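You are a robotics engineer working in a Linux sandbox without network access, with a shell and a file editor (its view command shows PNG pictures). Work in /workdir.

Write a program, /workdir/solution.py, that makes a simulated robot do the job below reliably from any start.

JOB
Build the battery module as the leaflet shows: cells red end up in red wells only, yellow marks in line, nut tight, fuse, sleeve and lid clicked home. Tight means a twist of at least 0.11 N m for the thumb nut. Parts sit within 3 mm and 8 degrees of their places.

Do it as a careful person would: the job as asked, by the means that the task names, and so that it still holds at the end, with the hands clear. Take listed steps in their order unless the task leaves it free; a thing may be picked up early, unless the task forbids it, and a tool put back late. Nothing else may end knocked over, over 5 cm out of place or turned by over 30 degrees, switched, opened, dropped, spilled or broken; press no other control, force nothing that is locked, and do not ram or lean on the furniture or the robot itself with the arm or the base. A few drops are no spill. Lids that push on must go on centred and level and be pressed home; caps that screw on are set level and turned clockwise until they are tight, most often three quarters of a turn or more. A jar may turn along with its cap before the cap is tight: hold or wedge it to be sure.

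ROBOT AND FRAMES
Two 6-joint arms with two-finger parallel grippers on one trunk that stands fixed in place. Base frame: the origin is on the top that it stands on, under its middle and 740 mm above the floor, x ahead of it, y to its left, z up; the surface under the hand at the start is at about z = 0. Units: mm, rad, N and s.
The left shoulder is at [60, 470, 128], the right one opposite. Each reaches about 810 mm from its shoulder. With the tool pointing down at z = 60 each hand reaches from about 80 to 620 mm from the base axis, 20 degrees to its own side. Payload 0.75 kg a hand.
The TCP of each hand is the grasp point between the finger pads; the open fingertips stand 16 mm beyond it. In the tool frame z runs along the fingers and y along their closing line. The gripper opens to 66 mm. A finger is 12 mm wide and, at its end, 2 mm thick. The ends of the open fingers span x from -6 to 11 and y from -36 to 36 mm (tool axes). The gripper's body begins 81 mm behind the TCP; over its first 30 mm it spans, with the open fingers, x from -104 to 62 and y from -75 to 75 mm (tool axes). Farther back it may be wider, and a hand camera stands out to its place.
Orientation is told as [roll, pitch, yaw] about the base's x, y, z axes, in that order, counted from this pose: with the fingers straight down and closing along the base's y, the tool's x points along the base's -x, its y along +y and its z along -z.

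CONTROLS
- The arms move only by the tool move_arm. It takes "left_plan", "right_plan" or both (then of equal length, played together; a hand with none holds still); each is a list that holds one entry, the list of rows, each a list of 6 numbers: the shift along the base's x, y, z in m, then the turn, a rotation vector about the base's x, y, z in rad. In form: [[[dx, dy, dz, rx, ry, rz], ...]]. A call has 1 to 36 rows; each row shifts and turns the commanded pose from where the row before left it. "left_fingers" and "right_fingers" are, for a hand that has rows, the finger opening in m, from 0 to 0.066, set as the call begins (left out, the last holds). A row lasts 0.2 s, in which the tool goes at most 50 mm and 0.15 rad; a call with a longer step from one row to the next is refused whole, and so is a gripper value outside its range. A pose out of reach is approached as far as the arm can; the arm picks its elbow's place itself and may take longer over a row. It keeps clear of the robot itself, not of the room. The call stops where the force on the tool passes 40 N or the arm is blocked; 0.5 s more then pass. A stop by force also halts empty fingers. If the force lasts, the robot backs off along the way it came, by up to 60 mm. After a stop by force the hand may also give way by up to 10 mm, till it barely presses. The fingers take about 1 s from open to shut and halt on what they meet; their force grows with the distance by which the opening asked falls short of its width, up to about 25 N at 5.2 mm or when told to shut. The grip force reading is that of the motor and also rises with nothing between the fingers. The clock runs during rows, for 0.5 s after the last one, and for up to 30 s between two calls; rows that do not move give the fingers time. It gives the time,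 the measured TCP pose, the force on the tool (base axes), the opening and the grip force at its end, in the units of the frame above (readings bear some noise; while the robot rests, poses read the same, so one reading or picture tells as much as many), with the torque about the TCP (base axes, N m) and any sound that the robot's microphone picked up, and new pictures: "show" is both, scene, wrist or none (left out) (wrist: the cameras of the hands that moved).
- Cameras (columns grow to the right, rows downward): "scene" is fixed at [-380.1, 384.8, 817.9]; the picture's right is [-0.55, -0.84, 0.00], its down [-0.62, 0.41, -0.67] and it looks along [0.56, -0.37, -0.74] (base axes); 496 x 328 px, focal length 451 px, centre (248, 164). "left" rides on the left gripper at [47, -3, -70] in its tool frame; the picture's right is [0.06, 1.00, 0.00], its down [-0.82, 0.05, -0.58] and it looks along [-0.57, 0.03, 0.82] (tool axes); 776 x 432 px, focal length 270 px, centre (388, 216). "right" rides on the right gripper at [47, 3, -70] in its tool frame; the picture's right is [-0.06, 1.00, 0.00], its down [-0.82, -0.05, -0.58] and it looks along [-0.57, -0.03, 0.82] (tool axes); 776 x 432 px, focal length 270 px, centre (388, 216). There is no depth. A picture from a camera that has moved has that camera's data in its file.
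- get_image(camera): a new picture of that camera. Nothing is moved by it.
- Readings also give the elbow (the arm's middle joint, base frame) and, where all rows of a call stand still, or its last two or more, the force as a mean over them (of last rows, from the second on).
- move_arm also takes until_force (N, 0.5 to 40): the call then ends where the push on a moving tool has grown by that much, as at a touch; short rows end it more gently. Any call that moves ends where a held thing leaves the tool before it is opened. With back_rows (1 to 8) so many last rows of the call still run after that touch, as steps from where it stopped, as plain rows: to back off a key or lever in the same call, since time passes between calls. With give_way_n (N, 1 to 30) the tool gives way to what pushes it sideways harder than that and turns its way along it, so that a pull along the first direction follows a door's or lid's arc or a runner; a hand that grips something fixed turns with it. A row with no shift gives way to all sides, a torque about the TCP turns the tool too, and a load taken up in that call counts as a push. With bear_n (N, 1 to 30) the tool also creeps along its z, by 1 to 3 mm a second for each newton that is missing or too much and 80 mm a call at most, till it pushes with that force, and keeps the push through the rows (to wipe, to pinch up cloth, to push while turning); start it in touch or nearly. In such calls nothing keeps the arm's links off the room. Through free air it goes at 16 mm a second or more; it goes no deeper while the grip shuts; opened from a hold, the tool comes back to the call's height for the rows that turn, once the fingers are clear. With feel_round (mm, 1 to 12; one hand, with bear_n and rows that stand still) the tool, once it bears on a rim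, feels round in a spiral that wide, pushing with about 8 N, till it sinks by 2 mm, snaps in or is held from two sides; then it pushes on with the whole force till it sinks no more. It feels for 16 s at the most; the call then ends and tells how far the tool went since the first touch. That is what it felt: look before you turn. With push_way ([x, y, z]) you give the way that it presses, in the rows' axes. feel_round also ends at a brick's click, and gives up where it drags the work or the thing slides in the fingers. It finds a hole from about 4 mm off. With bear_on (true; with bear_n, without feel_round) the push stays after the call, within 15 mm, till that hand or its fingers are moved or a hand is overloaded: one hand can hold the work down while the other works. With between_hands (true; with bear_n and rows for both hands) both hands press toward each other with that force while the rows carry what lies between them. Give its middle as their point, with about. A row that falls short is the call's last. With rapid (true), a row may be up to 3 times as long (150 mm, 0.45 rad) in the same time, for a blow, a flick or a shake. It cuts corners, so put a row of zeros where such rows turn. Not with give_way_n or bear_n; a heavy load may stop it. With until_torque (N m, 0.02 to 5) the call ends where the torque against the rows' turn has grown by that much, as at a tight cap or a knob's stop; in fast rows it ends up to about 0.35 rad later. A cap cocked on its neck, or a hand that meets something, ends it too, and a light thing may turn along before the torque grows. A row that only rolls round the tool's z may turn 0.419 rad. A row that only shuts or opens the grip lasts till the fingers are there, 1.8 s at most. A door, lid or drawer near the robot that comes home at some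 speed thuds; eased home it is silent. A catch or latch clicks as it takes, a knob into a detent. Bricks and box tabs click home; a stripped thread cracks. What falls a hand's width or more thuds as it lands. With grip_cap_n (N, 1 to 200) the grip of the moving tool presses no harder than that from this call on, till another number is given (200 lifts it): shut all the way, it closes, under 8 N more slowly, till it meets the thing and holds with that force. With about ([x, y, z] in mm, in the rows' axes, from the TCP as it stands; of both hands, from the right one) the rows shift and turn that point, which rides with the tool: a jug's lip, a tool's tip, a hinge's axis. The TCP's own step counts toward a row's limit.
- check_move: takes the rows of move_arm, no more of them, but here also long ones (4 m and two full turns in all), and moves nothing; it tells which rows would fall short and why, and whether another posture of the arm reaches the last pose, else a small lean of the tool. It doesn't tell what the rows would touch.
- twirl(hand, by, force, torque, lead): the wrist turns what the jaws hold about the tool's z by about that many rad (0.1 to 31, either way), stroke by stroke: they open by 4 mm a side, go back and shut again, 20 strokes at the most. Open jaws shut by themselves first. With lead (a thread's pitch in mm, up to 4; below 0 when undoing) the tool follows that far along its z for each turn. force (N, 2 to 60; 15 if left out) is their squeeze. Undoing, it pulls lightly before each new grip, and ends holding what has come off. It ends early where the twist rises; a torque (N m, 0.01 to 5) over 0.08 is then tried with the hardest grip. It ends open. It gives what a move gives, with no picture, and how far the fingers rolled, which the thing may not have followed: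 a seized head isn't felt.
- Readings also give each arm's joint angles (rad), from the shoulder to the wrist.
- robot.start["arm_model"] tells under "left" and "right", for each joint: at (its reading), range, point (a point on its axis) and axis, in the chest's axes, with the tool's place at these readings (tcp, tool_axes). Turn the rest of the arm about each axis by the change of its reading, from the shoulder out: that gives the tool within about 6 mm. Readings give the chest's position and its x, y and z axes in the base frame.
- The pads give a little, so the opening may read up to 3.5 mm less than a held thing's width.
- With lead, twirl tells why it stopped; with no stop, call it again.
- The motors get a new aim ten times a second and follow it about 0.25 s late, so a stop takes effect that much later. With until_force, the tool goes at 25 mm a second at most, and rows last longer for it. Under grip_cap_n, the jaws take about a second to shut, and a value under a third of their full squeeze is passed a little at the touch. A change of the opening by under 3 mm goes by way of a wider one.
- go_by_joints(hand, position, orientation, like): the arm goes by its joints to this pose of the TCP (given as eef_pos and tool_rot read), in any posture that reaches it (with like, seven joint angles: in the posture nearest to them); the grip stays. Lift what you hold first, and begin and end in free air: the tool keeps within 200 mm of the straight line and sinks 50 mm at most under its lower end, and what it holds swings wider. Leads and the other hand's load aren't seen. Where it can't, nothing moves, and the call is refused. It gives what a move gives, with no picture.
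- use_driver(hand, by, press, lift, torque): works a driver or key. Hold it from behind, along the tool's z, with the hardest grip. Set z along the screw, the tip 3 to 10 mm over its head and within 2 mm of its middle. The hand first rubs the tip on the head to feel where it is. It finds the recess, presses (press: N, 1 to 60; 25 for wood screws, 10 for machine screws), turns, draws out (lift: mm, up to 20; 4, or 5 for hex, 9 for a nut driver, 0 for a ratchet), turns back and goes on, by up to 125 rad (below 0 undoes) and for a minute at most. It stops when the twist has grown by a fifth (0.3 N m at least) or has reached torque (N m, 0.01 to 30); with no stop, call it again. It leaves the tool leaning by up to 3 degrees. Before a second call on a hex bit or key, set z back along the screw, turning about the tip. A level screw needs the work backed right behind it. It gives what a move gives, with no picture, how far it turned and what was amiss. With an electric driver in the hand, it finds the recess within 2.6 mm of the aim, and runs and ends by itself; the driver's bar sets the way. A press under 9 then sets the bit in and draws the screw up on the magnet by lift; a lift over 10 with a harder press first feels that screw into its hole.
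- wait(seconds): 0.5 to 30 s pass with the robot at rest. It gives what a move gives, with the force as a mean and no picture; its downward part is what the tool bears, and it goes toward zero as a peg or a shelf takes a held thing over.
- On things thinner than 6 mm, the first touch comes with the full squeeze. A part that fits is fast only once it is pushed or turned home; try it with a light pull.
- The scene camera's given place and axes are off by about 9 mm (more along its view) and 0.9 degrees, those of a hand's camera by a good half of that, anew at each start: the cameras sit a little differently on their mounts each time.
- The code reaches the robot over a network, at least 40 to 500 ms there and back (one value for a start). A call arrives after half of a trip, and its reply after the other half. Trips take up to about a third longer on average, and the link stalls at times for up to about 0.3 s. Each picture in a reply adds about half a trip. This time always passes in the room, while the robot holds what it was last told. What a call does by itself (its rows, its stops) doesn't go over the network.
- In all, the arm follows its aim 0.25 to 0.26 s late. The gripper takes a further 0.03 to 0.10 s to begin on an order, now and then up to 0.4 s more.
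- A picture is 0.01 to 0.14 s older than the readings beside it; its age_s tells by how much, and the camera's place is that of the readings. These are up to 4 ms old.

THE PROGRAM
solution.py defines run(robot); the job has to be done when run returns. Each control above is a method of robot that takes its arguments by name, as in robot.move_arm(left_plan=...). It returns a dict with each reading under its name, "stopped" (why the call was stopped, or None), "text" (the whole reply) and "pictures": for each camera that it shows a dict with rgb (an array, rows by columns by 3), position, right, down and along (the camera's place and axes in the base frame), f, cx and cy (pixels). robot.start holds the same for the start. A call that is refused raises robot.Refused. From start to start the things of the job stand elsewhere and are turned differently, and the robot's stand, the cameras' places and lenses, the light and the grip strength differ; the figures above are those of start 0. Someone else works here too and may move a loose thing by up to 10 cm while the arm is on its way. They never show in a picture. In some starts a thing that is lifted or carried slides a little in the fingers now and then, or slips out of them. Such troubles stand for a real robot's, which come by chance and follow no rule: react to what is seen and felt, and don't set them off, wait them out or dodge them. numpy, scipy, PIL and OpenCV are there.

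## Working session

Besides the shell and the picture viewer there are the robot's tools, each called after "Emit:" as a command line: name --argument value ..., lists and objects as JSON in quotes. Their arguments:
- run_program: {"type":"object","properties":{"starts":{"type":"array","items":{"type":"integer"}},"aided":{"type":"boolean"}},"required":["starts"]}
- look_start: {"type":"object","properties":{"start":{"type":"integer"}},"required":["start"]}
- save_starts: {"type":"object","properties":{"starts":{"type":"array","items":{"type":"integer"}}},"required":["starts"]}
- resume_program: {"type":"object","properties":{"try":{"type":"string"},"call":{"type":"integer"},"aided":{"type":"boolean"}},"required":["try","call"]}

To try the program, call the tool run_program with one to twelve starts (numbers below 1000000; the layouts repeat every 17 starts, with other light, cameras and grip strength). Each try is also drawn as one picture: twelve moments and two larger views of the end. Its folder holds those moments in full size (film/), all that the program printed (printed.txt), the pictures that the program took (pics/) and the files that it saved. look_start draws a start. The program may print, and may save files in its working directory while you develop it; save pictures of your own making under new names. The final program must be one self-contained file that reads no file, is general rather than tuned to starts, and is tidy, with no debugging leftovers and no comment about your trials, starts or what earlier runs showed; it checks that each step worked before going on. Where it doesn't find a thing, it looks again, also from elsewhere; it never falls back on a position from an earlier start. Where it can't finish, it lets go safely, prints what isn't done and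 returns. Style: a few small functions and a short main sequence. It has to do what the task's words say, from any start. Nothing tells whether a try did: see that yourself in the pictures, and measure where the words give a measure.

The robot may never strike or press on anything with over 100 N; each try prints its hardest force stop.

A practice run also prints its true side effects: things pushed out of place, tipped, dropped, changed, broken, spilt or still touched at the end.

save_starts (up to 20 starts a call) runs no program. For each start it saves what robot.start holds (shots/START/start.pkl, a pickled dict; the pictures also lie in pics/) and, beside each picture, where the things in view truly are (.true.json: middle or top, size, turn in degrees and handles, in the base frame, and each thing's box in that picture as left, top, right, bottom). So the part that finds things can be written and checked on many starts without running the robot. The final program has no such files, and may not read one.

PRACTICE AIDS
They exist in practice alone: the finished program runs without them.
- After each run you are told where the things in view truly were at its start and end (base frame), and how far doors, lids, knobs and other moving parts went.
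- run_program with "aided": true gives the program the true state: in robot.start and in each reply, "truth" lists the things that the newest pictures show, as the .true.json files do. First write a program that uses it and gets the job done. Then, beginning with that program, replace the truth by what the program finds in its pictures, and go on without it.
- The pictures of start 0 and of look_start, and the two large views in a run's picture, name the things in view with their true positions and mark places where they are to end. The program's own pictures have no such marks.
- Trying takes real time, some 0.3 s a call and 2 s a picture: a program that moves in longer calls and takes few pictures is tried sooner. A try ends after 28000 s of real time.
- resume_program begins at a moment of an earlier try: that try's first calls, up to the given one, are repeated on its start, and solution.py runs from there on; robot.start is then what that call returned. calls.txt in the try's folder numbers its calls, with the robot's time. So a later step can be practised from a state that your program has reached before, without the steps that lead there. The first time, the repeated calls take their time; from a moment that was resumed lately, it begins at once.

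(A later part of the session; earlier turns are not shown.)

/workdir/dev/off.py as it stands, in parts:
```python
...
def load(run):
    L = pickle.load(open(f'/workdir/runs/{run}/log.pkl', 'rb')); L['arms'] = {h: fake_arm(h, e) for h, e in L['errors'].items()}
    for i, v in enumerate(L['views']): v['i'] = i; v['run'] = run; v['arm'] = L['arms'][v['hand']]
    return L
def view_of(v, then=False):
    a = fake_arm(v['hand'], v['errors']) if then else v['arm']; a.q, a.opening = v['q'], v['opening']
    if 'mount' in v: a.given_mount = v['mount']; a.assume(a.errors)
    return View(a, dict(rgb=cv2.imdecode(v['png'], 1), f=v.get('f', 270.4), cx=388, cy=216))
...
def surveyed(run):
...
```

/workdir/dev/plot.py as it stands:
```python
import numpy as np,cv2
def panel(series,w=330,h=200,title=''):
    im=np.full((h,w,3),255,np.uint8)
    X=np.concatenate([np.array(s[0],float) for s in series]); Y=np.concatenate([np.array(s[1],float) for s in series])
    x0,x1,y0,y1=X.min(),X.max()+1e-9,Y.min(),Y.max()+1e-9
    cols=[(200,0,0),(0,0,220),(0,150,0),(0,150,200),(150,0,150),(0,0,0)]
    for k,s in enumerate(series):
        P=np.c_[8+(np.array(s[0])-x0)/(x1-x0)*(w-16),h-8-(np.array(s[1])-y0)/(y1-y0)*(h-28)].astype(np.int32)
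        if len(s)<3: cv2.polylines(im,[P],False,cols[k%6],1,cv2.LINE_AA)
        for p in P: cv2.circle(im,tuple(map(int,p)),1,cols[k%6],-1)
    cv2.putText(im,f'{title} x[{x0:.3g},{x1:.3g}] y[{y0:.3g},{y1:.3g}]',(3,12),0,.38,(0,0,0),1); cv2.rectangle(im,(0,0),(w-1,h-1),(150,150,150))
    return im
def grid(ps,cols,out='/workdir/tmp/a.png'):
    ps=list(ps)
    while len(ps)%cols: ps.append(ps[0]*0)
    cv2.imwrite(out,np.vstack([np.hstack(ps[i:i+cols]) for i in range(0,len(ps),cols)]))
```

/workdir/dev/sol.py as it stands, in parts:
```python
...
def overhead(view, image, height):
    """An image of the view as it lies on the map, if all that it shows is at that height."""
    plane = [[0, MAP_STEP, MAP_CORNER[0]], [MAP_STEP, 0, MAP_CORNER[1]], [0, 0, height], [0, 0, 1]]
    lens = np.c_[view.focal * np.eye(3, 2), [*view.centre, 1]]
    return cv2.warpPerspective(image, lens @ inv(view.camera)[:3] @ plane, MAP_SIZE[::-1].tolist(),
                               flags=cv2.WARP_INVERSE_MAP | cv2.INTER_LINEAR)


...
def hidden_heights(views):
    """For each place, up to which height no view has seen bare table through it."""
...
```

```bash
cd /workdir/runs; awk '/== step 10/,0' 020_start6/notes.txt | sed 's/  */ /g' | cut -c1-150 | awk '{ if ($3=="glide") {g[n++]=$0} else { if(n>4){print g[0]; print "   ..."; print g[n-3]; print g[n-2]; print g[n-1]} else for(i=0;i<n;i++)print g[i]; n=0; print} }' | head -n 150
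```

```text
== step 10 control board
plan 4.760298330045509 0.025997638702392578
 283 r travel [ 171.3 -302.5 61.7 0. -0. 90.3] F [ 6.4 5. -0.1] w 65.8 
 v70 fit BOARD 0.91 n334 [ 169.9 -305.9 1.4 0.3 -0.3 0. ] d [-0.7 -1.3 1.4 5.4 -4.9 6.5]
 285 r pick [ 169.9 -304.2 38.9 0.1 0.1 90.3] F [-0.4 2.2 4.6] w 65.8 
 v71 fit BOARD 0.89 n345 [ 169.9 -305.7 1.3 0.3 -0.3 0. ] d [-0. 0.2 -0.1 0.3 0.5 0.3]
 287 r glide [ 170. -306.6 31. 0.1 0.1 90.3] F [-0.4 1.3 3.7] w 65.8 
 288 r glide [ 170.1 -306.1 22.6 0.1 0.1 90.3] F [1.5 0.9 3.2] w 65.8 
 289 r glide [ 169.9 -306.4 19.1 0.1 0.1 90.4] F [1.5 0.7 3.7] w 65.8 
 290 r grip [ 169.6 -306.7 18.4 0.2 0.2 90.4] F [2. 2.8 4.9] w 54.2 
 291 r pick [ 170.1 -306.6 44.1 0.7 1.2 90.1] F [ 1.6 -1.3 -5.8] w 54.2 
 v72 fit BOARD 0.86 n335 [ 170.4 -305.8 26.9 -0.6 0.2 -0.2] d [-0.6 -0.5 0. 2. -0.8 -0.2]
 293 r travel [285. -4.2 179.1 0.6 0.1 93.1] F [ -7.4 -16.8 -6.9] w 54.2 
 v73 fit BOARD 0.88 n339 [284.9 -3.1 161.6 0.6 0.3 2.9] d [-0. -0. -0.1 2.1 3.8 1. ]
 v73 fit PLATE 0.89 n31 [283.8 -3.5 86.1 0.4 0.1 2.6] d [-1. -0.9 -0. 0.2 -0.2 0. ]
 295 r insert [285.5 -4. 165.8 0.4 0.3 93.1] F [ 8.8 19. 3.2] w 54.2 
 v74 fit BOARD 0.89 n344 [285.7 -3.4 148.6 0.4 0.1 2.9] d [ 0. -0. -0. -0. -1.2 0. ]
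 v74 fit PLATE 0.76 n25 [283.9 -3.6 86.1 0.4 0.1 2.6] d [ 0.1 -0.1 0. 0.1 -0. 0. ]
 297 r glide [284.1 -4.9 162.5 0.4 0.4 93.2] F [ 8.4 16.6 2.6] w 54.2 
 298 r glide [284.5 -4.2 159.1 0.4 0.2 93.2] F [ 6.4 12.9 2.8] w 54.2 
 299 r glide [284.3 -4.3 158.3 0.4 0.3 93.3] F [ 6.1 10.9 1.6] w 54.2 
 v75 fit BOARD 0.87 n336 [284.3 -3.6 140.9 0.4 0.1 3. ] d [-0. 0. -0. 0.3 0.9 0.3]
 v75 fit PLATE 0.80 n24 [283.6 -3.6 86.1 0.4 0.1 2.6] d [-0.3 0. -0. 0.1 -0.1 0. ]
 301 r glide [284. -4.5 155.7 0.4 0.3 93.3] F [ 7.9 16.4 3.2] w 54.2 
 302 r glide [283.8 -4.7 151.6 0.5 0.5 93.3] F [ 8.2 17.3 2.6] w 54.2 
 303 r glide [283.8 -4.1 150.2 0.4 0.3 93.3] F [ 7.6 15.7 2.9] w 54.2 
 304 r glide [283.6 -4.4 148.3 0.4 0.4 93.3] F [ 7. 16.3 2. ] w 54.2 
 mouth (0, 0, 0) miss [-0.4 -0.2 -5. ]
 305 r glide [283.9 -4. 146.7 0.4 0.2 93.3] F [ 5.2 14.2 2.8] w 54.2 
   ...
 308 r glide [284.1 -4. 141.5 0.1 -0.5 93.3] F [ 5.5 14.1 6.9] w 54.2 
 309 r glide [284.2 -3.9 141.5 -0.1 -0.9 93.2] F [ 5.3 11.2 10.5] w 54.2 
 310 r glide [284.1 -4. 141.4 -0.4 -1.4 93.2] F [ 4.2 10.5 11.8] w 54.2 
 v76 fit BOARD 0.86 n325 [284.7 -2.9 124.3 2. -0.7 2.9] d [ 0. -0. -0. -0.8 -0.7 -0.5]
 v76 fit PLATE 0.80 n41 [284. -3.1 85.7 0.5 0.1 3.5] d [ 0.4 0.5 -0.4 1.3 -0.4 14.2]
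 blocked 8.132386867556278 [-0.1 0.2 8.5]
 312 r insert [283.7 -5.4 155.9 0.4 0.1 93.9] F [ -7.8 -15.4 -4.7] w 54.2 
 v77 fit BOARD 0.89 n339 [283.6 -5.1 138.9 0.6 0.2 3.7] d [-0. 0. 0. 1.2 1.6 -0.2]
 v77 fit PLATE 0.84 n27 [283.9 -4.3 85.7 0.5 0.1 3.5] d [-0.1 -1.1 0. 0.3 0. 0. ]
 314 r glide [284.7 -3.8 156. 0.1 -0.5 94.2] F [0.4 2.6 3.6] w 54.2 
 315 r glide [284.1 -4.4 148.5 0.3 -0.1 94.2] F [3.4 7.7 4.8] w 54.2 
 316 r glide [284.2 -4.4 146.4 0.3 -0.1 94.2] F [2.8 9.3 2.8] w 54.2 
 v78 fit BOARD 0.87 n335 [284.7 -3.7 129. 0.7 0.1 3.9] d [-0. -0. 0. -2.1 0.4 -0.1]
 v78 fit PLATE 0.74 n23 [284.2 -3.8 85.8 0.5 0.1 3.5] d [ 0.4 0.4 0.1 0. 0.1 -0. ]
 318 r glide [284.5 -4.1 143.3 0.3 -0.2 94.2] F [4.1 7.5 3.6] w 54.2 
 319 r glide [283.8 -4.8 138.2 0.4 0.1 94.2] F [ 4.2 10.1 1.2] w 54.2 
 320 r glide [284. -4.7 138.1 0.4 -0. 94.3] F [3.6 7.9 2.7] w 54.2 
 321 r glide [284.4 -4.4 137. 0.3 -0.1 94.3] F [2.4 8.8 3.5] w 54.2 
 mouth (0, 0, 0) miss [-0.2 0.1 -4.1]
 322 r glide [284.5 -4.1 133.7 0.3 -0.2 94.3] F [3.3 8.2 4.8] w 54.2 
 323 r glide [284.5 -4. 133.7 0.1 -0.6 94.2] F [ 4.3 11.6 9.7] w 54.2 
 324 r glide [284.5 -3.9 133.7 -0. -0.9 94.2] F [ 4. 9.5 11.7] w 54.2 
seated [-0.1 0.6 0.7] drop 0
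 325 r run [284.5 -4.1 133.7 -0. -0.9 94.2] F [-0.9 1.1 5.4] w 54.2 
 326 r run [284.5 -4.8 133.8 0.1 -0.7 94.2] F [-4.1 -7.4 0.7] w 54.2 
 327 r grip [284.6 -4.9 133.9 0.1 -0.7 94.2] F [-0.3 -0.9 -1.3] w 61.2 
 328 r run [284. -5.9 155.2 0.6 0.1 94.2] F [ -6.5 -15.3 -4.1] w 61.2 
 329 r run [284.8 -6.8 180.2 0.3 0.4 94.1] F [ -6.6 -15.2 -6.1] w 66.1 
 v79 fit BOARD 0.89 n313 [284.9 -3.9 116.6 0.2 -0.2 3.8] d [ 0.6 0.2 0.8 -5.4 -4.3 5.9]
truth [('control board', [286.0, 0.0, 123.0], -86.0, 0, [115.0, 130.0])]
== step 11 thumb nut
plan inf 0.02840900421142578
== step 12 fuse
plan 0.23928808651524847 0.0349268913269043
 331 r travel [ 337.1 -420.2 71.1 0.2 0.3 52.2] F [2.1 0.5 4.3] w 49.9 
 v80 fit FUSE 0.87 n62 [ 335.2 -423.4 0.4 0.2 0.1 -39. ] d [ 0.4 -1.8 0.4 3.6 1. -11.5]
 333 r pick [ 336. -422.7 48.6 0.2 -0.1 51.4] F [1.3 0.9 4.9] w 28.1 
 v81 fit FUSE 0.87 n62 [ 334.9 -423.5 0.6 0.3 -0.1 -38.5] d [-0.2 -0.2 0.2 1.5 -2.9 10. ]
 335 r glide [ 335. -423.6 40.3 0.2 -0.1 51.2] F [0.4 1.7 4.1] w 28.1 
 336 r glide [ 335.5 -423.5 32.3 0.2 -0.2 51.2] F [ 1.4 -0.3 3.8] w 28.1 
 337 r glide [ 335.4 -423.8 28.8 0.2 -0.1 51.1] F [ 1.5 -0.7 3.2] w 28.1 
 338 r grip [ 334.2 -423.7 28.1 0.4 0.1 51.1] F [-0.7 -1.7 3.8] w 12.8 
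 339 r pick [ 333.5 -424. 53.4 1.3 1.1 51.1] F [-0.3 -0.5 -6.9] w 12.8 
 v82 fit FUSE 0.84 n37 [ 333.4 -423.1 25. -0.7 1.2 -39.6] d [ -0.8 0.2 -1. 2. 8.2 -21. ]
 341 r travel [284.4 -33.3 186.3 -0.3 0.4 95.1] F [ -6.5 -14.1 -4.5] w 12.8 
 v83 fit FUSE 0.76 n31 [285.1 -32.3 156.6 -1. -0.7 4.5] d [ 0.2 0.1 -1.1 -18.7 -7.9 0.1]
 v83 fit BOARD 0.83 n213 [284.8 -4.1 116.9 0.2 -0.2 3.9] d [-0.1 -0.2 0.3 0.1 -0.9 2.4]
 343 r insert [286.2 -30.9 174.8 0.2 -0.7 94.8] F [ 7.6 15.4 4.1] w 12.8 
 v84 fit FUSE 0.64 n27 [286.7 -29.1 144.9 0.3 0.7 4.6] d [-0.4 0.3 -0.2 3.8 14.3 10.6]
 v84 fit BOARD 0.91 n218 [285.1 -4. 116.9 0.2 -0.2 3.8] d [ 0.3 0. -0. -0.7 0.6 -2.1]
 345 r glide [286.4 -32.7 170.5 0.2 -0.9 94.7] F [ 6.6 14.8 2.7] w 12.8 
 346 r glide [287.4 -32.8 166.1 0.2 -1. 94.7] F [ 6.2 13.2 3.9] w 12.8 
 v85 fit FUSE 0.68 n30 [287.2 -31.1 136.7 0.3 1. 4.8] d [-0.2 -0.3 0.5 -1.8 6.1 2.9]
 v85 fit BOARD 0.89 n194 [284.9 -3.9 116.9 0.3 -0.2 3.9] d [-0.2 0.1 0. 1.5 -0.1 1.3]
 348 r glide [287.7 -32.7 165.3 0.1 -1.1 94.7] F [6. 8.1 1.8] w 12.8 
   ...
 350 r glide [287.3 -32.6 159.8 0.1 -1.1 94.6] F [ 6.7 11.5 2.8] w 12.8 
 351 r glide [287.6 -32. 158.1 0. -1.3 94.6] F [ 5.9 10.9 4.1] w 12.8 
 352 r glide [287.6 -32.2 157.4 0. -1.3 94.6] F [ 5.4 11.2 5.1] w 12.8 
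 mouth (0, 0, 0) miss [ 0.1 0. -3.6]
 353 r glide [287.7 -32.1 157.2 -0.1 -1.4 94.6] F [ 6.1 11.8 4.1] w 12.8 
   ...
 355 r glide [287.9 -32. 156.8 -0.2 -1.5 94.6] F [ 5.7 11.8 6. ] w 12.8 
 356 r glide [288. -32. 156.8 -0.2 -1.5 94.6] F [ 4.6 10.1 6.1] w 12.8 
 357 r glide [287.9 -32.2 156.5 -0.2 -1.6 94.6] F [ 5.5 11.3 5.8] w 12.8 
seated [0.4 0. 2.4] drop 0
 358 r glide [288. -32.2 156.3 -0.3 -1.9 94.6] F [ 6.3 10.7 8.2] w 12.8 
   ...
 373 r glide [292.7 -33.1 151.4 -2.1 -4.1 94.3] F [ 1. -2.1 22.1] w 12.8 
 374 r glide [293.3 -32.8 150.9 -2.2 -4.3 94.2] F [ 1.7 1.2 25. ] w 12.8 
 375 r glide [293.7 -33. 150.6 -2.3 -4.4 94.2] F [ 1.3 2. 25.8] w 12.8 
 377 r run [294.2 -33.3 150.6 -2.4 -4.4 94.1] F [ 3.5 1.7 24. ] w 12.8 
 378 r run [294.1 -33.7 150.5 -2.2 -4.3 94.2] F [ 1.4 -1.4 20.7] w 12.8 
 379 r run [293.7 -34.5 150.2 -2.2 -4. 94. ] F [-1.9 -8.2 17. ] w 12.8 
 380 r run [293.3 -35.2 150.3 -1.9 -3.8 94. ] F [-2.7 -9.4 15.3] w 12.8 
 381 r run [293. -35.2 150.3 -1.8 -3.6 94.1] F [-2.2 -8. 12.9] w 12.8 
 382 r run [292.4 -35. 150.5 -1.6 -3.5 94.1] F [-2.7 -8.5 11.5] w 12.8 
 383 r run [291. -35.1 150.4 -1.3 -3.3 94.1] F [-3.1 -8.7 10. ] w 12.8 
 384 r run [290.6 -35.3 150.5 -1.1 -3.2 94.2] F [-3.1 -8.2 8.8] w 12.8 
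 385 r run [290.5 -35.2 151. -1.1 -3. 94.2] F [-3.5 -9.6 8. ] w 12.8 
 386 r run [290.5 -35.2 151.6 -0.9 -2.9 94.2] F [-3.5 -8.2 6.3] w 12.8 
 387 r run [289.8 -35.4 151.6 -0.7 -2.6 94.2] F [-4.4 -9.7 3.5] w 12.8 
 388 r grip [289.5 -35.3 152.1 -0.7 -2.7 94.2] F [-0.4 -0.1 -0.3] w 19.7 {'heard': 'thud'}
 389 r run [286.8 -35.3 166.6 0.1 -1.4 94.5] F [ -5.7 -12.7 -4.3] w 19.7 
 390 r run [287.4 -33.8 192.3 0.1 -1.5 94.5] F [ -6.7 -14.4 -6.2] w 66.1 
 v87 fit FUSE 0.21 n11 [286.1 -29.5 125.1 0.3 -0.2 8.1] d [-0.5 1.5 0.3 -0. 0.1 73.4]
truth []
== step 13 sleeve
plan 1.8754800751678342 0.11490225791931152
 392 r travel [ 469.7 -143.9 174.2 -0.3 -29.8 51.2] F [10.4 7. 1.7] w 49.9 
 v88 fit SLEEVE 0.84 n37 [ 437.5 -115.3 0. 0.2 0.1 -20.7] d [ -1.1 -2.1 0. 3.4 1. -197.7]
 394 r pick [ 463. -150.5 150.4 0.2 -30. 39.5] F [11.4 6.2 0.7] w 19.1 
 v89 fit SLEEVE 0.83 n35 [ 436.7 -114.7 0.3 0.3 0.2 -20.7] d [-1. 0.3 0.3 1.9 2.3 -0. ]
 396 r glide [ 460.9 -151.2 140.7 0.2 -30.5 39.4] F [7.1 5. 1.1] w 19.1 
 397 r glide [ 461.2 -149.5 134.9 0.3 -31.2 39.4] F [ 1.8 -0.5 3.5] w 19.1 
 398 r glide [ 461. -149.2 130.2 0.2 -31.2 39.4] F [1.3 0.4 4. ] w 19.1 
 399 r grip [ 461.1 -149.5 129.7 -0.1 -31.2 39.5] F [-0.5 -1.1 3.1] w 3.2 
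 400 r pick [ 460.8 -148.7 150.3 -0.2 -28.8 39.6] F [ 0.1 -2.1 -6.3] w 3.2 
 v90 fit SLEEVE 0.82 n31 [ 428.7 -119. 22.1 -1.1 1.9 -21. ] d [-2.8 -2.6 0.7 13.1 9.3 -6.7]
 402 r travel [316.2 -24.6 295.7 -1.2 -30.3 61.4] F [-4.7 -8.8 -8.3] w 3.2 
 v91 fit SLEEVE 0.80 n36 [279. -6.4 166.2 -0.6 0.3 -1.6] d [ 0. 0.2 -0.2 -4.8 -1.1 -34.7]
 v91 fit FOOT 0.00 n0 [283.2 -3.4 0.4 0.5 0.2 -0.4] d [ 0. 0. 0. -0. 0. -0.]
 404 r insert [318.4 -22.2 287.7 -0.8 -30.8 62.9] F [3.4 8.3 4.2] w 3.2 
 v92 fit SLEEVE 0.74 n35 [280.8 -3.6 157.8 0.1 0.4 -0.9] d [ 0. -0.1 0. 0.5 0.7 -17.4]
 v92 fit FOOT 0.00 n0 [283.2 -3.4 0.4 0.5 0.2 -0.4] d [ 0. 0. 0. -0. 0. -0.]
 406 r glide [321.2 -22.9 281.9 -1. -30.8 63.1] F [3.4 9.5 4.5] w 3.2 
 v93 fit SLEEVE 0.74 n35 [283.1 -5.2 152.4 -0.2 0.5 -1.4] d [-0.2 -0.3 0. -2.6 2.2 -9.4]
 v93 fit FOOT 0.00 n0 [283.2 -3.4 0.4 0.5 0.2 -0.4] d [ 0. 0. 0. -0. 0. -0.]
 408 r glide [322.1 -22. 281.4 -1.1 -31.1 63.1] F [3.3 5. 4.3] w 3.2 
 409 r glide [322.1 -21.9 278. -1.1 -31.1 63. ] F [4.7 6.9 4.7] w 3.2 
 410 r glide [322.4 -21.9 276.2 -1.1 -30.9 62.9] F [4.4 7.1 4.2] w 3.2 
 411 r glide [321.7 -21.7 273.2 -1.1 -30.9 62.9] F [6.1 8.5 4.7] w 3.2 
 mouth (0, 0, 0) miss [ 0.2 -0.4 -4.5]
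 412 r glide [322. -21.2 269.5 -1.1 -30.9 62.9] F [6.3 7.8 3.4] w 3.2 
   ...
 425 r glide [319.7 -19.5 226.3 -0.8 -32.1 62.6] F [4.8 7.9 8.2] w 3.2 
 426 r glide [319.8 -19.7 226.2 -0.9 -32.5 62.6] F [ 5.1 6.3 10.4] w 3.2 
 427 r glide [319.8 -19.9 226.2 -0.9 -33.3 62.6] F [ 4. 5.8 12.2] w 3.2 
 v94 fit SLEEVE 0.42 n25 [282.2 -3. 98.5 -2.2 0.6 -0.3] d [ -1.8 -5.9 2.1 -73. 19.6 27.1]
 v94 fit FOOT 0.00 n0 [283.2 -3.4 0.4 0.5 0.2 -0.4] d [ 0. 0. 0. -0. 0. -0.]
```

```bash
cd /workdir/runs; cat > ../dev/notes.sh <<'E'
#!/bin/bash
# notes.sh RUN FROM_PATTERN [lines] [keep]
awk "/$2/,0" /workdir/runs/$1/notes.txt | sed 's/  */ /g' | cut -c1-${W:-150} | awk -v K=${4:-2} '{ if ($3==last && $1 ~ /^[0-9]+$/ && $0 !~ /heard|stopped/) {g[n++]=$0} else { if(n>K) print "   ...(" n-K ")"; for(i=(n>K?n-K:0);i<n;i++)print g[i]; n=0; print}; last=$3 }' | head -n ${3:-60}
E
chmod +x ../dev/notes.sh; ../dev/notes.sh 020_start6 'v94 fit FOOT' 75 | grep -v 'fit FOOT 0.00'; cd ../dev; python - <<'E'
from off import *
L=load('020_start6'); P=[]
for i in (75,85,86,88,91,94):
    view=view_of(L['views'][i],True); im=np.clip(255*(view.image/255)**.7,0,255).astype(np.uint8)[::-1,::-1,::-1]
    im=cv2.resize(im[:,130:650],None,fx=.8,fy=.8); cv2.putText(im,str(i),(3,14),0,.5,(0,255,255)); P.append(im)
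grid(P,3)
E
```

```text
 blocked 70.43708265239766 [-1. 0.7 72.4]
 429 r insert [317.1 -24.3 234.7 -0.2 -35.2 62.8] F [ 5.3 11.6 2.5] w 3.2 
 v95 fit SLEEVE 0.44 n24 [279.6 -2. 107.2 0.6 0.7 -1. ] d [ -1. 1.5 -0.3 13.7 9.3 -23.2]
 431 r glide [318.4 -24.8 230.7 0.1 -35.4 62.6] F [ 5. 11.9 3.1] w 3.2 
 432 r glide [320.3 -25.6 229.2 0.4 -35.7 62.4] F [ 3.2 11.1 2.3] w 3.2 
 v96 fit SLEEVE 0.63 n22 [291.2 17.3 103.8 10.4 -3.2 -1.1] d [ 8.4 19.2 1.6 158.6 -72.3 5. ]
 434 r glide [319.9 -29.6 230.7 0.3 -36. 62.2] F [ 6.4 10.1 1.9] w 3.2 
   ...(4)
 439 r glide [312.8 -44. 229.3 0.3 -37.5 61.9] F [3.9 9.4 6.9] w 2.9 
 440 r glide [312.3 -46. 229.1 0.3 -37.8 61.9] F [3.8 9.5 7.6] w 2.9 
 mouth (0, 0, 0) miss [-0.3 0.6 7.3]
 v97 fit SLEEVE 0.52 n17 [293.6 17.8 106. 19.2 -6.6 -2.3] d [ 6.7 16.8 -3. 121.1 -42.3 4.4]
 blocked 77.77222326905755 [ 9.6 21.7 79.9]
 442 r insert [320.7 -27. 251.2 -1.9 -18. 64. ] F [ -6.6 -11.9 -7.6] w 2.9 
 v98 fit SLEEVE 0.78 n32 [283. -11. 120.9 -1. 0.5 2. ] d [ -1.4 -5.7 3.2 -25.2 2.4 39.1]
 v98 fit FOOT 0.69 n9 [283.7 -3.7 0.5 0.5 0.2 -0.4] d [ 0.5 -0.2 0. 0. 0.1 -0.6]
 444 r glide [321. -23.4 246.5 -2. -17.7 64.1] F [ -5.8 -11.5 -5.8] w 2.6 
   ...(1)
 446 r glide [322.7 -20.2 240.1 -2.2 -17.7 64.2] F [4.4 6. 3.9] w 2.6 
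 447 r glide [322.6 -20.1 239.9 -2.2 -17.7 64.2] F [4.3 6. 2. ] w 2.6 
 v99 fit SLEEVE 0.79 n26 [286.2 -6.1 109. -1.7 -0.3 2.3] d [ 1.4 -1.2 -0.5 -8.3 -12.6 0. ]
 v99 fit FOOT 0.67 n8 [283.3 -3.9 0.4 0.5 0.2 -0.6] d [-0.4 -0.3 -0.1 0.1 0.1 -2.8]
 449 r glide [321.1 -18.8 238.3 -2.3 -17.9 64.4] F [3.8 6. 3.8] w 2.6 
 450 r glide [321.1 -18.1 236.1 -2.3 -17.9 64.4] F [3.9 4.5 2.8] w 2.6 
 451 r glide [320.3 -18. 228.6 -2.2 -17.5 64.4] F [4.2 6.1 1.8] w 2.6 
 mouth (np.float64(0.5), np.float64(0.0), 0) miss [ 0.4 0.1 -6.2]
 452 r glide [320.1 -17.6 225.3 -2.2 -17.5 64.4] F [5.4 8.7 3.4] w 2.6 
   ...(15)
 468 r glide [318. -17.9 160.4 -2.3 -17.5 64.4] F [ 6.9 10. 1.4] w 2.6 
 469 r glide [317.7 -18. 159.3 -2.4 -17.6 64.4] F [ 6.1 10. 2. ] w 2.6 
seated [-2.2 0.1 2.2] drop 0
 470 r glide [317.7 -18.1 159. -2.4 -17.7 64.4] F [ 7. 11.1 4.1] w 2.6 
   ...(4)
 475 r glide [318.6 -19.1 157.8 -2.6 -18.5 64.5] F [3.2 4.7 8. ] w 2.9 
 476 r glide [318.9 -19. 157.6 -2.6 -18.7 64.5] F [3.5 4.1 8.7] w 2.9 
 477 r glide [320. -19.7 156.9 -2.6 -18.8 64.3] F [ 3.8 4.7 10.3] w 2.9 {'heard': 'snap'}
   ...(13)
 491 r glide [325.8 -15.8 156.2 -3.1 -22.4 64.4] F [ 2. -1.8 24.1] w 3.2 
 492 r glide [326.5 -15.3 156.2 -3.1 -22.6 64.5] F [ 2.9 -0.5 25.5] w 3.2 
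 494 r run [326.7 -15.4 156.1 -3.2 -22.7 64.4] F [ 3.8 -0.4 24.7] w 3.2 
   ...(10)
 505 r run [320.9 -20.6 154.9 -2.5 -19.6 64.1] F [-4. -9.1 5.6] w 2.9 
 506 r run [320.7 -20.7 154.9 -2.5 -19.5 64.1] F [-3.9 -9.5 5. ] w 2.9 
 507 r grip [320.8 -20.9 155.2 -2.6 -19.5 64.2] F [0.1 1.3 0.8] w 9.9 
 508 r run [317. -21.9 164.6 -2. -17.2 64. ] F [-4.2 -7.3 -4.9] w 9.9 
 509 r run [315.5 -18.9 192.7 -2.1 -17.5 64.1] F [-4.6 -9.4 -5.3] w 65.8 
 v101 fit SLEEVE 0.69 n36 [283.5 -4. 26.3 0.2 -0. -0.6] d [ 0.2 0.1 -0.1 -4.9 -4. 0. ]
truth [('module sleeve', [285.0, 0.0, 93.0], -72.0, 0, [25.0, 160.0])]
== step 14 lid
plan 1.1576065129900035 0.032416343688964844
 511 r travel [ 409.5 -338.3 66.7 -0. -14.9 127.4] F [1.5 1.5 3.8] w 49.6 
 v102 fit LID 0.90 n102 [ 407.1 -336.7 -1.6 -0.1 -0.5 36.7] d [-0.4 -1.6 -1.6 -1.9 -9.1 1.9]
 513 r pick [ 410.8 -338.9 41.4 -0.5 -14.5 127.7] F [0.8 2. 3.2] w 21.8 
 v103 fit LID 0.87 n85 [ 407. -337. -1.5 0.1 -0.4 36.7] d [-0.3 -0.1 0.1 3.8 2.5 -0.3]
 515 r glide [ 408.4 -339.8 33.4 -0.5 -14.5 127.7] F [1.4 1.6 3.9] w 21.8 
   ...(1)
 517 r glide [ 408.9 -339.6 20.9 -0.6 -14.5 127. ] F [ 1.2 -0.3 3.4] w 21.8 
 518 r glide [ 409. -339.5 20.4 -0.6 -14.4 127. ] F [ 2.2 -0.9 4. ] w 21.8 
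 519 r grip [ 408.6 -338.7 19.8 -0.6 -14.6 126.9] F [ 2.2 -0.2 4.4] w 6.7 
 520 r pick [ 407.8 -338.6 45. 1.1 -15.5 126.8] F [ 0. -0.9 -5.8] w 6.7 
 v104 fit LID 0.76 n60 [ 406.3 -335.9 23.8 1. 1.1 35.7] d [ 0.1 0.2 0.3 0.9 -4.7 -24. ]
 522 r travel [281.3 -7.2 207.8 -0.2 -14.5 91.6] F [ -5.1 -13. -6. ] w 6.7 
 v105 fit LID 0.75 n59 [281.8 -4.7 186.6 0.4 -0.3 0.4] d [ 0. -0.2 -0.1 7.4 -2.7 3.1]
 v105 fit SLEEVE 0.41 n17 [284.1 -4.5 26.3 0.2 -0.1 -1.7] d [ 0.6 -0.5 0. -0.5 -0.6 -19.5]
 524 r insert [282.9 -6.1 198.2 0. -14.4 90.4] F [1.7 2.5 4.3] w 6.7 
 v106 fit LID 0.80 n64 [283.1 -3.7 176.8 0.2 -0.3 -0.9] d [-0. -0.1 0. -0.7 -2.9 -0.8]
 v106 fit SLEEVE 0.57 n26 [283.6 -4.3 26.3 -0. 0.2 -1.8] d [-0.5 0.1 -0. -3.4 3.9 -2.4]
 526 r glide [285.6 -7.5 194.6 0. -14.3 89.9] F [0.1 2.4 3.6] w 6.7 
 527 r glide [285.8 -7.3 189.4 0. -14.3 89.8] F [2.2 3.7 3.3] w 6.7 
 528 r glide [285.2 -6.6 187.2 0. -14.3 89.7] F [2.7 2.3 3.2] w 6.7 
 v107 fit LID 0.76 n57 [285.3 -4.5 166. 0.1 -0.3 -1.5] d [-0. -0. 0. -0.3 0.3 -0.5]
```

View /workdir/tmp/a.png

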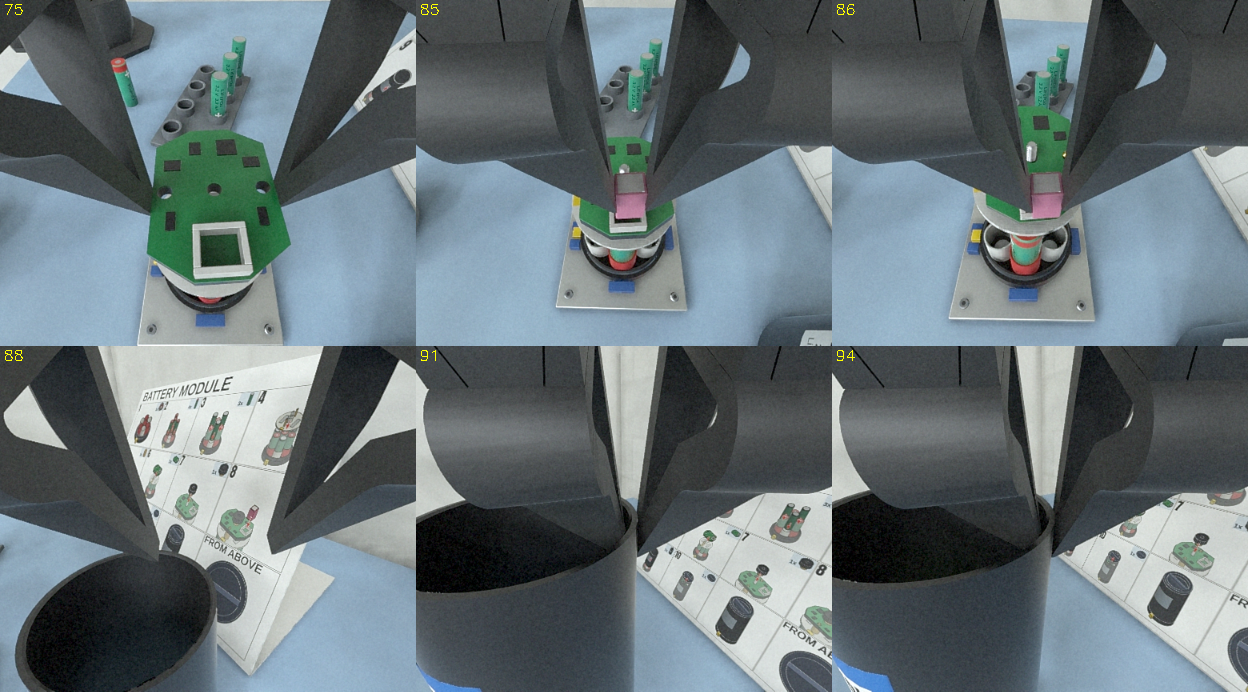

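```bash
cd /workdir/runs; ../dev/notes.sh 020_start6 'v107 fit SLEEVE' 32 9; grep -h heard 0*/notes.txt | grep -o "'heard.*" | sort | uniq -c; cat 020_start6/printed.txt | head; ls 020_start6; sed -n '380,382p;477p' 020_start6/calls.txt | cut -c1-400
```

```text
 v107 fit SLEEVE 0.45 n15 [283.4 -4.5 26.3 -0.1 0.2 -1.9] d [-0.2 -0.2 -0. -1. 1.2 -1.8]
 530 r glide [283.9 -7.2 183.3 0.1 -14. 89.7] F [3.6 3.6 2.9] w 6.7 
 531 r glide [284.1 -6.6 181. 0. -14.2 89.7] F [2.1 3.1 3.7] w 6.7 
 532 r glide [284.5 -5.6 179.7 0. -14.4 89.7] F [0. 2.3 5.2] w 6.7 
 533 r glide [284.2 -6.5 177.3 0.1 -14.1 89.8] F [0.9 4.4 2.6] w 6.7 
 mouth (0, 0, 0) miss [-0.1 -0.1 -5. ]
seated [-0.1 -0.1 2. ] drop 0
 534 r glide [284.3 -6.1 176.2 0. -14.3 89.8] F [3.8 6.7 7.3] w 6.7 
 535 r glide [284.4 -6. 176.2 0. -14.5 89.8] F [ 2.9 7.2 10.5] w 6.7 
 536 r glide [284.2 -6.5 175.9 -0.1 -14.6 89.8] F [ 2.2 4.2 10.8] w 6.7 
 537 r glide [284.3 -6.5 175.9 -0.2 -14.8 89.8] F [ 3.7 6.1 12.1] w 6.7 
 538 r glide [284.5 -6.4 175.7 -0.2 -15. 89.9] F [ 3.1 5. 13.4] w 6.7 
 539 r glide [284.4 -6.5 175.7 -0.4 -15.3 89.9] F [ 1.8 4.6 14.4] w 6.7 
 540 r glide [284.5 -6.5 175.7 -0.4 -15.4 89.9] F [ 0. 1.4 13.6] w 6.7 
 541 r glide [284.4 -6.8 175. -0.4 -15.4 89.9] F [ 1.2 2.8 15.8] w 6.7 {'heard': 'snap, pop'}
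 542 r glide [284.1 -6.8 174.9 -0.6 -15.9 89.9] F [ 1.4 2.7 17.4] w 6.7 
 543 r glide [284.3 -6.7 174.9 -0.6 -15.9 89.9] F [ 0. -0.2 18.2] w 6.7 
 544 r glide [284.5 -6.6 174.9 -0.7 -16.1 89.8] F [-0.2 -1. 19.8] w 6.7 
 545 r glide [284.5 -6.8 174.8 -0.8 -16.3 90. ] F [-0.3 0.7 21. ] w 7.0 
 546 r glide [284.6 -6.5 174.8 -0.9 -16.4 90. ] F [-1.2 -1.3 21.5] w 7.0 
 547 r glide [284.7 -6.3 174.9 -1. -16.7 89.9] F [ 0.2 -0.5 23.9] w 7.0 
 548 r glide [284.8 -5.5 175. -1. -17. 90. ] F [-1.5 -0.2 24.7] w 7.0 
 549 r glide [284.9 -5.2 175.1 -1.2 -17.3 89.9] F [ 0.1 0.3 27.7] w 7.0 
 551 r run [284.8 -5.2 175.1 -1.2 -17.3 89.9] F [-3. -5.8 21.1] w 7.0 
 552 r run [284.5 -5.4 175. -1. -17.2 90. ] F [-5.4 -9.6 16.4] w 7.0 
 553 r run [284.5 -5.8 174.8 -0.9 -17.1 90. ] F [ -5.1 -10.2 14.4] w 7.0 
 554 r run [284.6 -5.7 174.7 -0.7 -16.8 90. ] F [ -5.5 -11.5 13.6] w 6.7 
 555 r run [284.5 -5.7 174.7 -0.7 -16.7 90. ] F [ -5.1 -10.2 12.7] w 6.7 
 556 r run [284.5 -5.8 174.7 -0.6 -16.5 90. ] F [-4.6 -8.7 10.8] w 6.7 
 557 r run [284.4 -6.2 174.7 -0.5 -16.2 90. ] F [-4.8 -9.7 8.9] w 6.7 
 558 r run [284.1 -6.6 174.4 -0.4 -16.1 90. ] F [-3.8 -9. 7.7] w 6.7 
 559 r run [284.2 -6.4 174.4 -0.3 -15.9 89.9] F [-4.5 -9.7 6.7] w 6.7 
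      1 'heard': 'snap'}
      1 'heard': 'snap, pop'}
      1 'heard': 'thud'}
calls.txt
film
film.png
log.pkl
notes.txt
pics
printed.txt
solution.py
380 636.0 s move_arm
381 637.4 s move_arm
382 638.7 s move_arm
477 782.9 s move_arm
```

```bash
cd /workdir/runs; for r in 020_start0 020_start6 020_start13 018_start1 018_start2 018_start5 018_start9 018_start14 018_start16; do f=$(ls $r/pics/*.png | head -n 1); l=$(ls $r/pics/*.png | tail -n 1); echo $r $(stat -c %y $f | cut -c12-19) $(stat -c %y $l| cut -c12-19) $(stat -c %y $r/film.png| cut -c12-19) $(ls $r/pics/*.png | wc -l) $(wc -l < $r/calls.txt); done; du -sh /workdir/runs; df -h /workdir | tail -n 1
```

```text
020_start0 00:00:00 00:00:00 00:00:00 118 415
020_start6 00:00:00 00:00:00 00:00:00 113 564
020_start13 00:00:00 00:00:00 00:00:00 75 283
018_start1 00:00:00 00:00:00 00:00:00 29 54
018_start2 00:00:00 00:00:00 00:00:00 29 54
018_start5 00:00:00 00:00:00 00:00:00 28 52
018_start9 00:00:00 00:00:00 00:00:00 29 54
018_start14 00:00:00 00:00:00 00:00:00 30 56
018_start16 00:00:00 00:00:00 00:00:00 29 54
1.9G	/workdir/runs
/dev/vda        252G  3.4G   78G   5% /
```

```bash
cd /workdir
cd dev && cat > c2.py <<'E'
from off import *
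P=[]
for run in sys.argv[1:]:
    L,V,foot,T=surveyed(run); t=time.time(); H=hidden_heights(V); print(time.time()-t)
    W=[overhead(v,v.steepness,0)**6 for v in V]
    M=sum(overhead(v,v.image,0)*w[...,None] for v,w in zip(V,W))/(sum(W)[...,None]+1e-9)
    a=np.clip(M,0,255).astype(np.uint8)[::-1,::-1,::-1]; b=cv2.applyColorMap(np.uint8(np.clip(H,0,255)),cv2.COLORMAP_JET)[::-1,::-1]
    P+=[cv2.resize(x,None,fx=.7,fy=.7,interpolation=cv2.INTER_AREA) for x in (a,b)]
grid(P,2)
E
python c2.py 018_start1 018_start9
```

```text
1.296583890914917
0.9251153469085693
```

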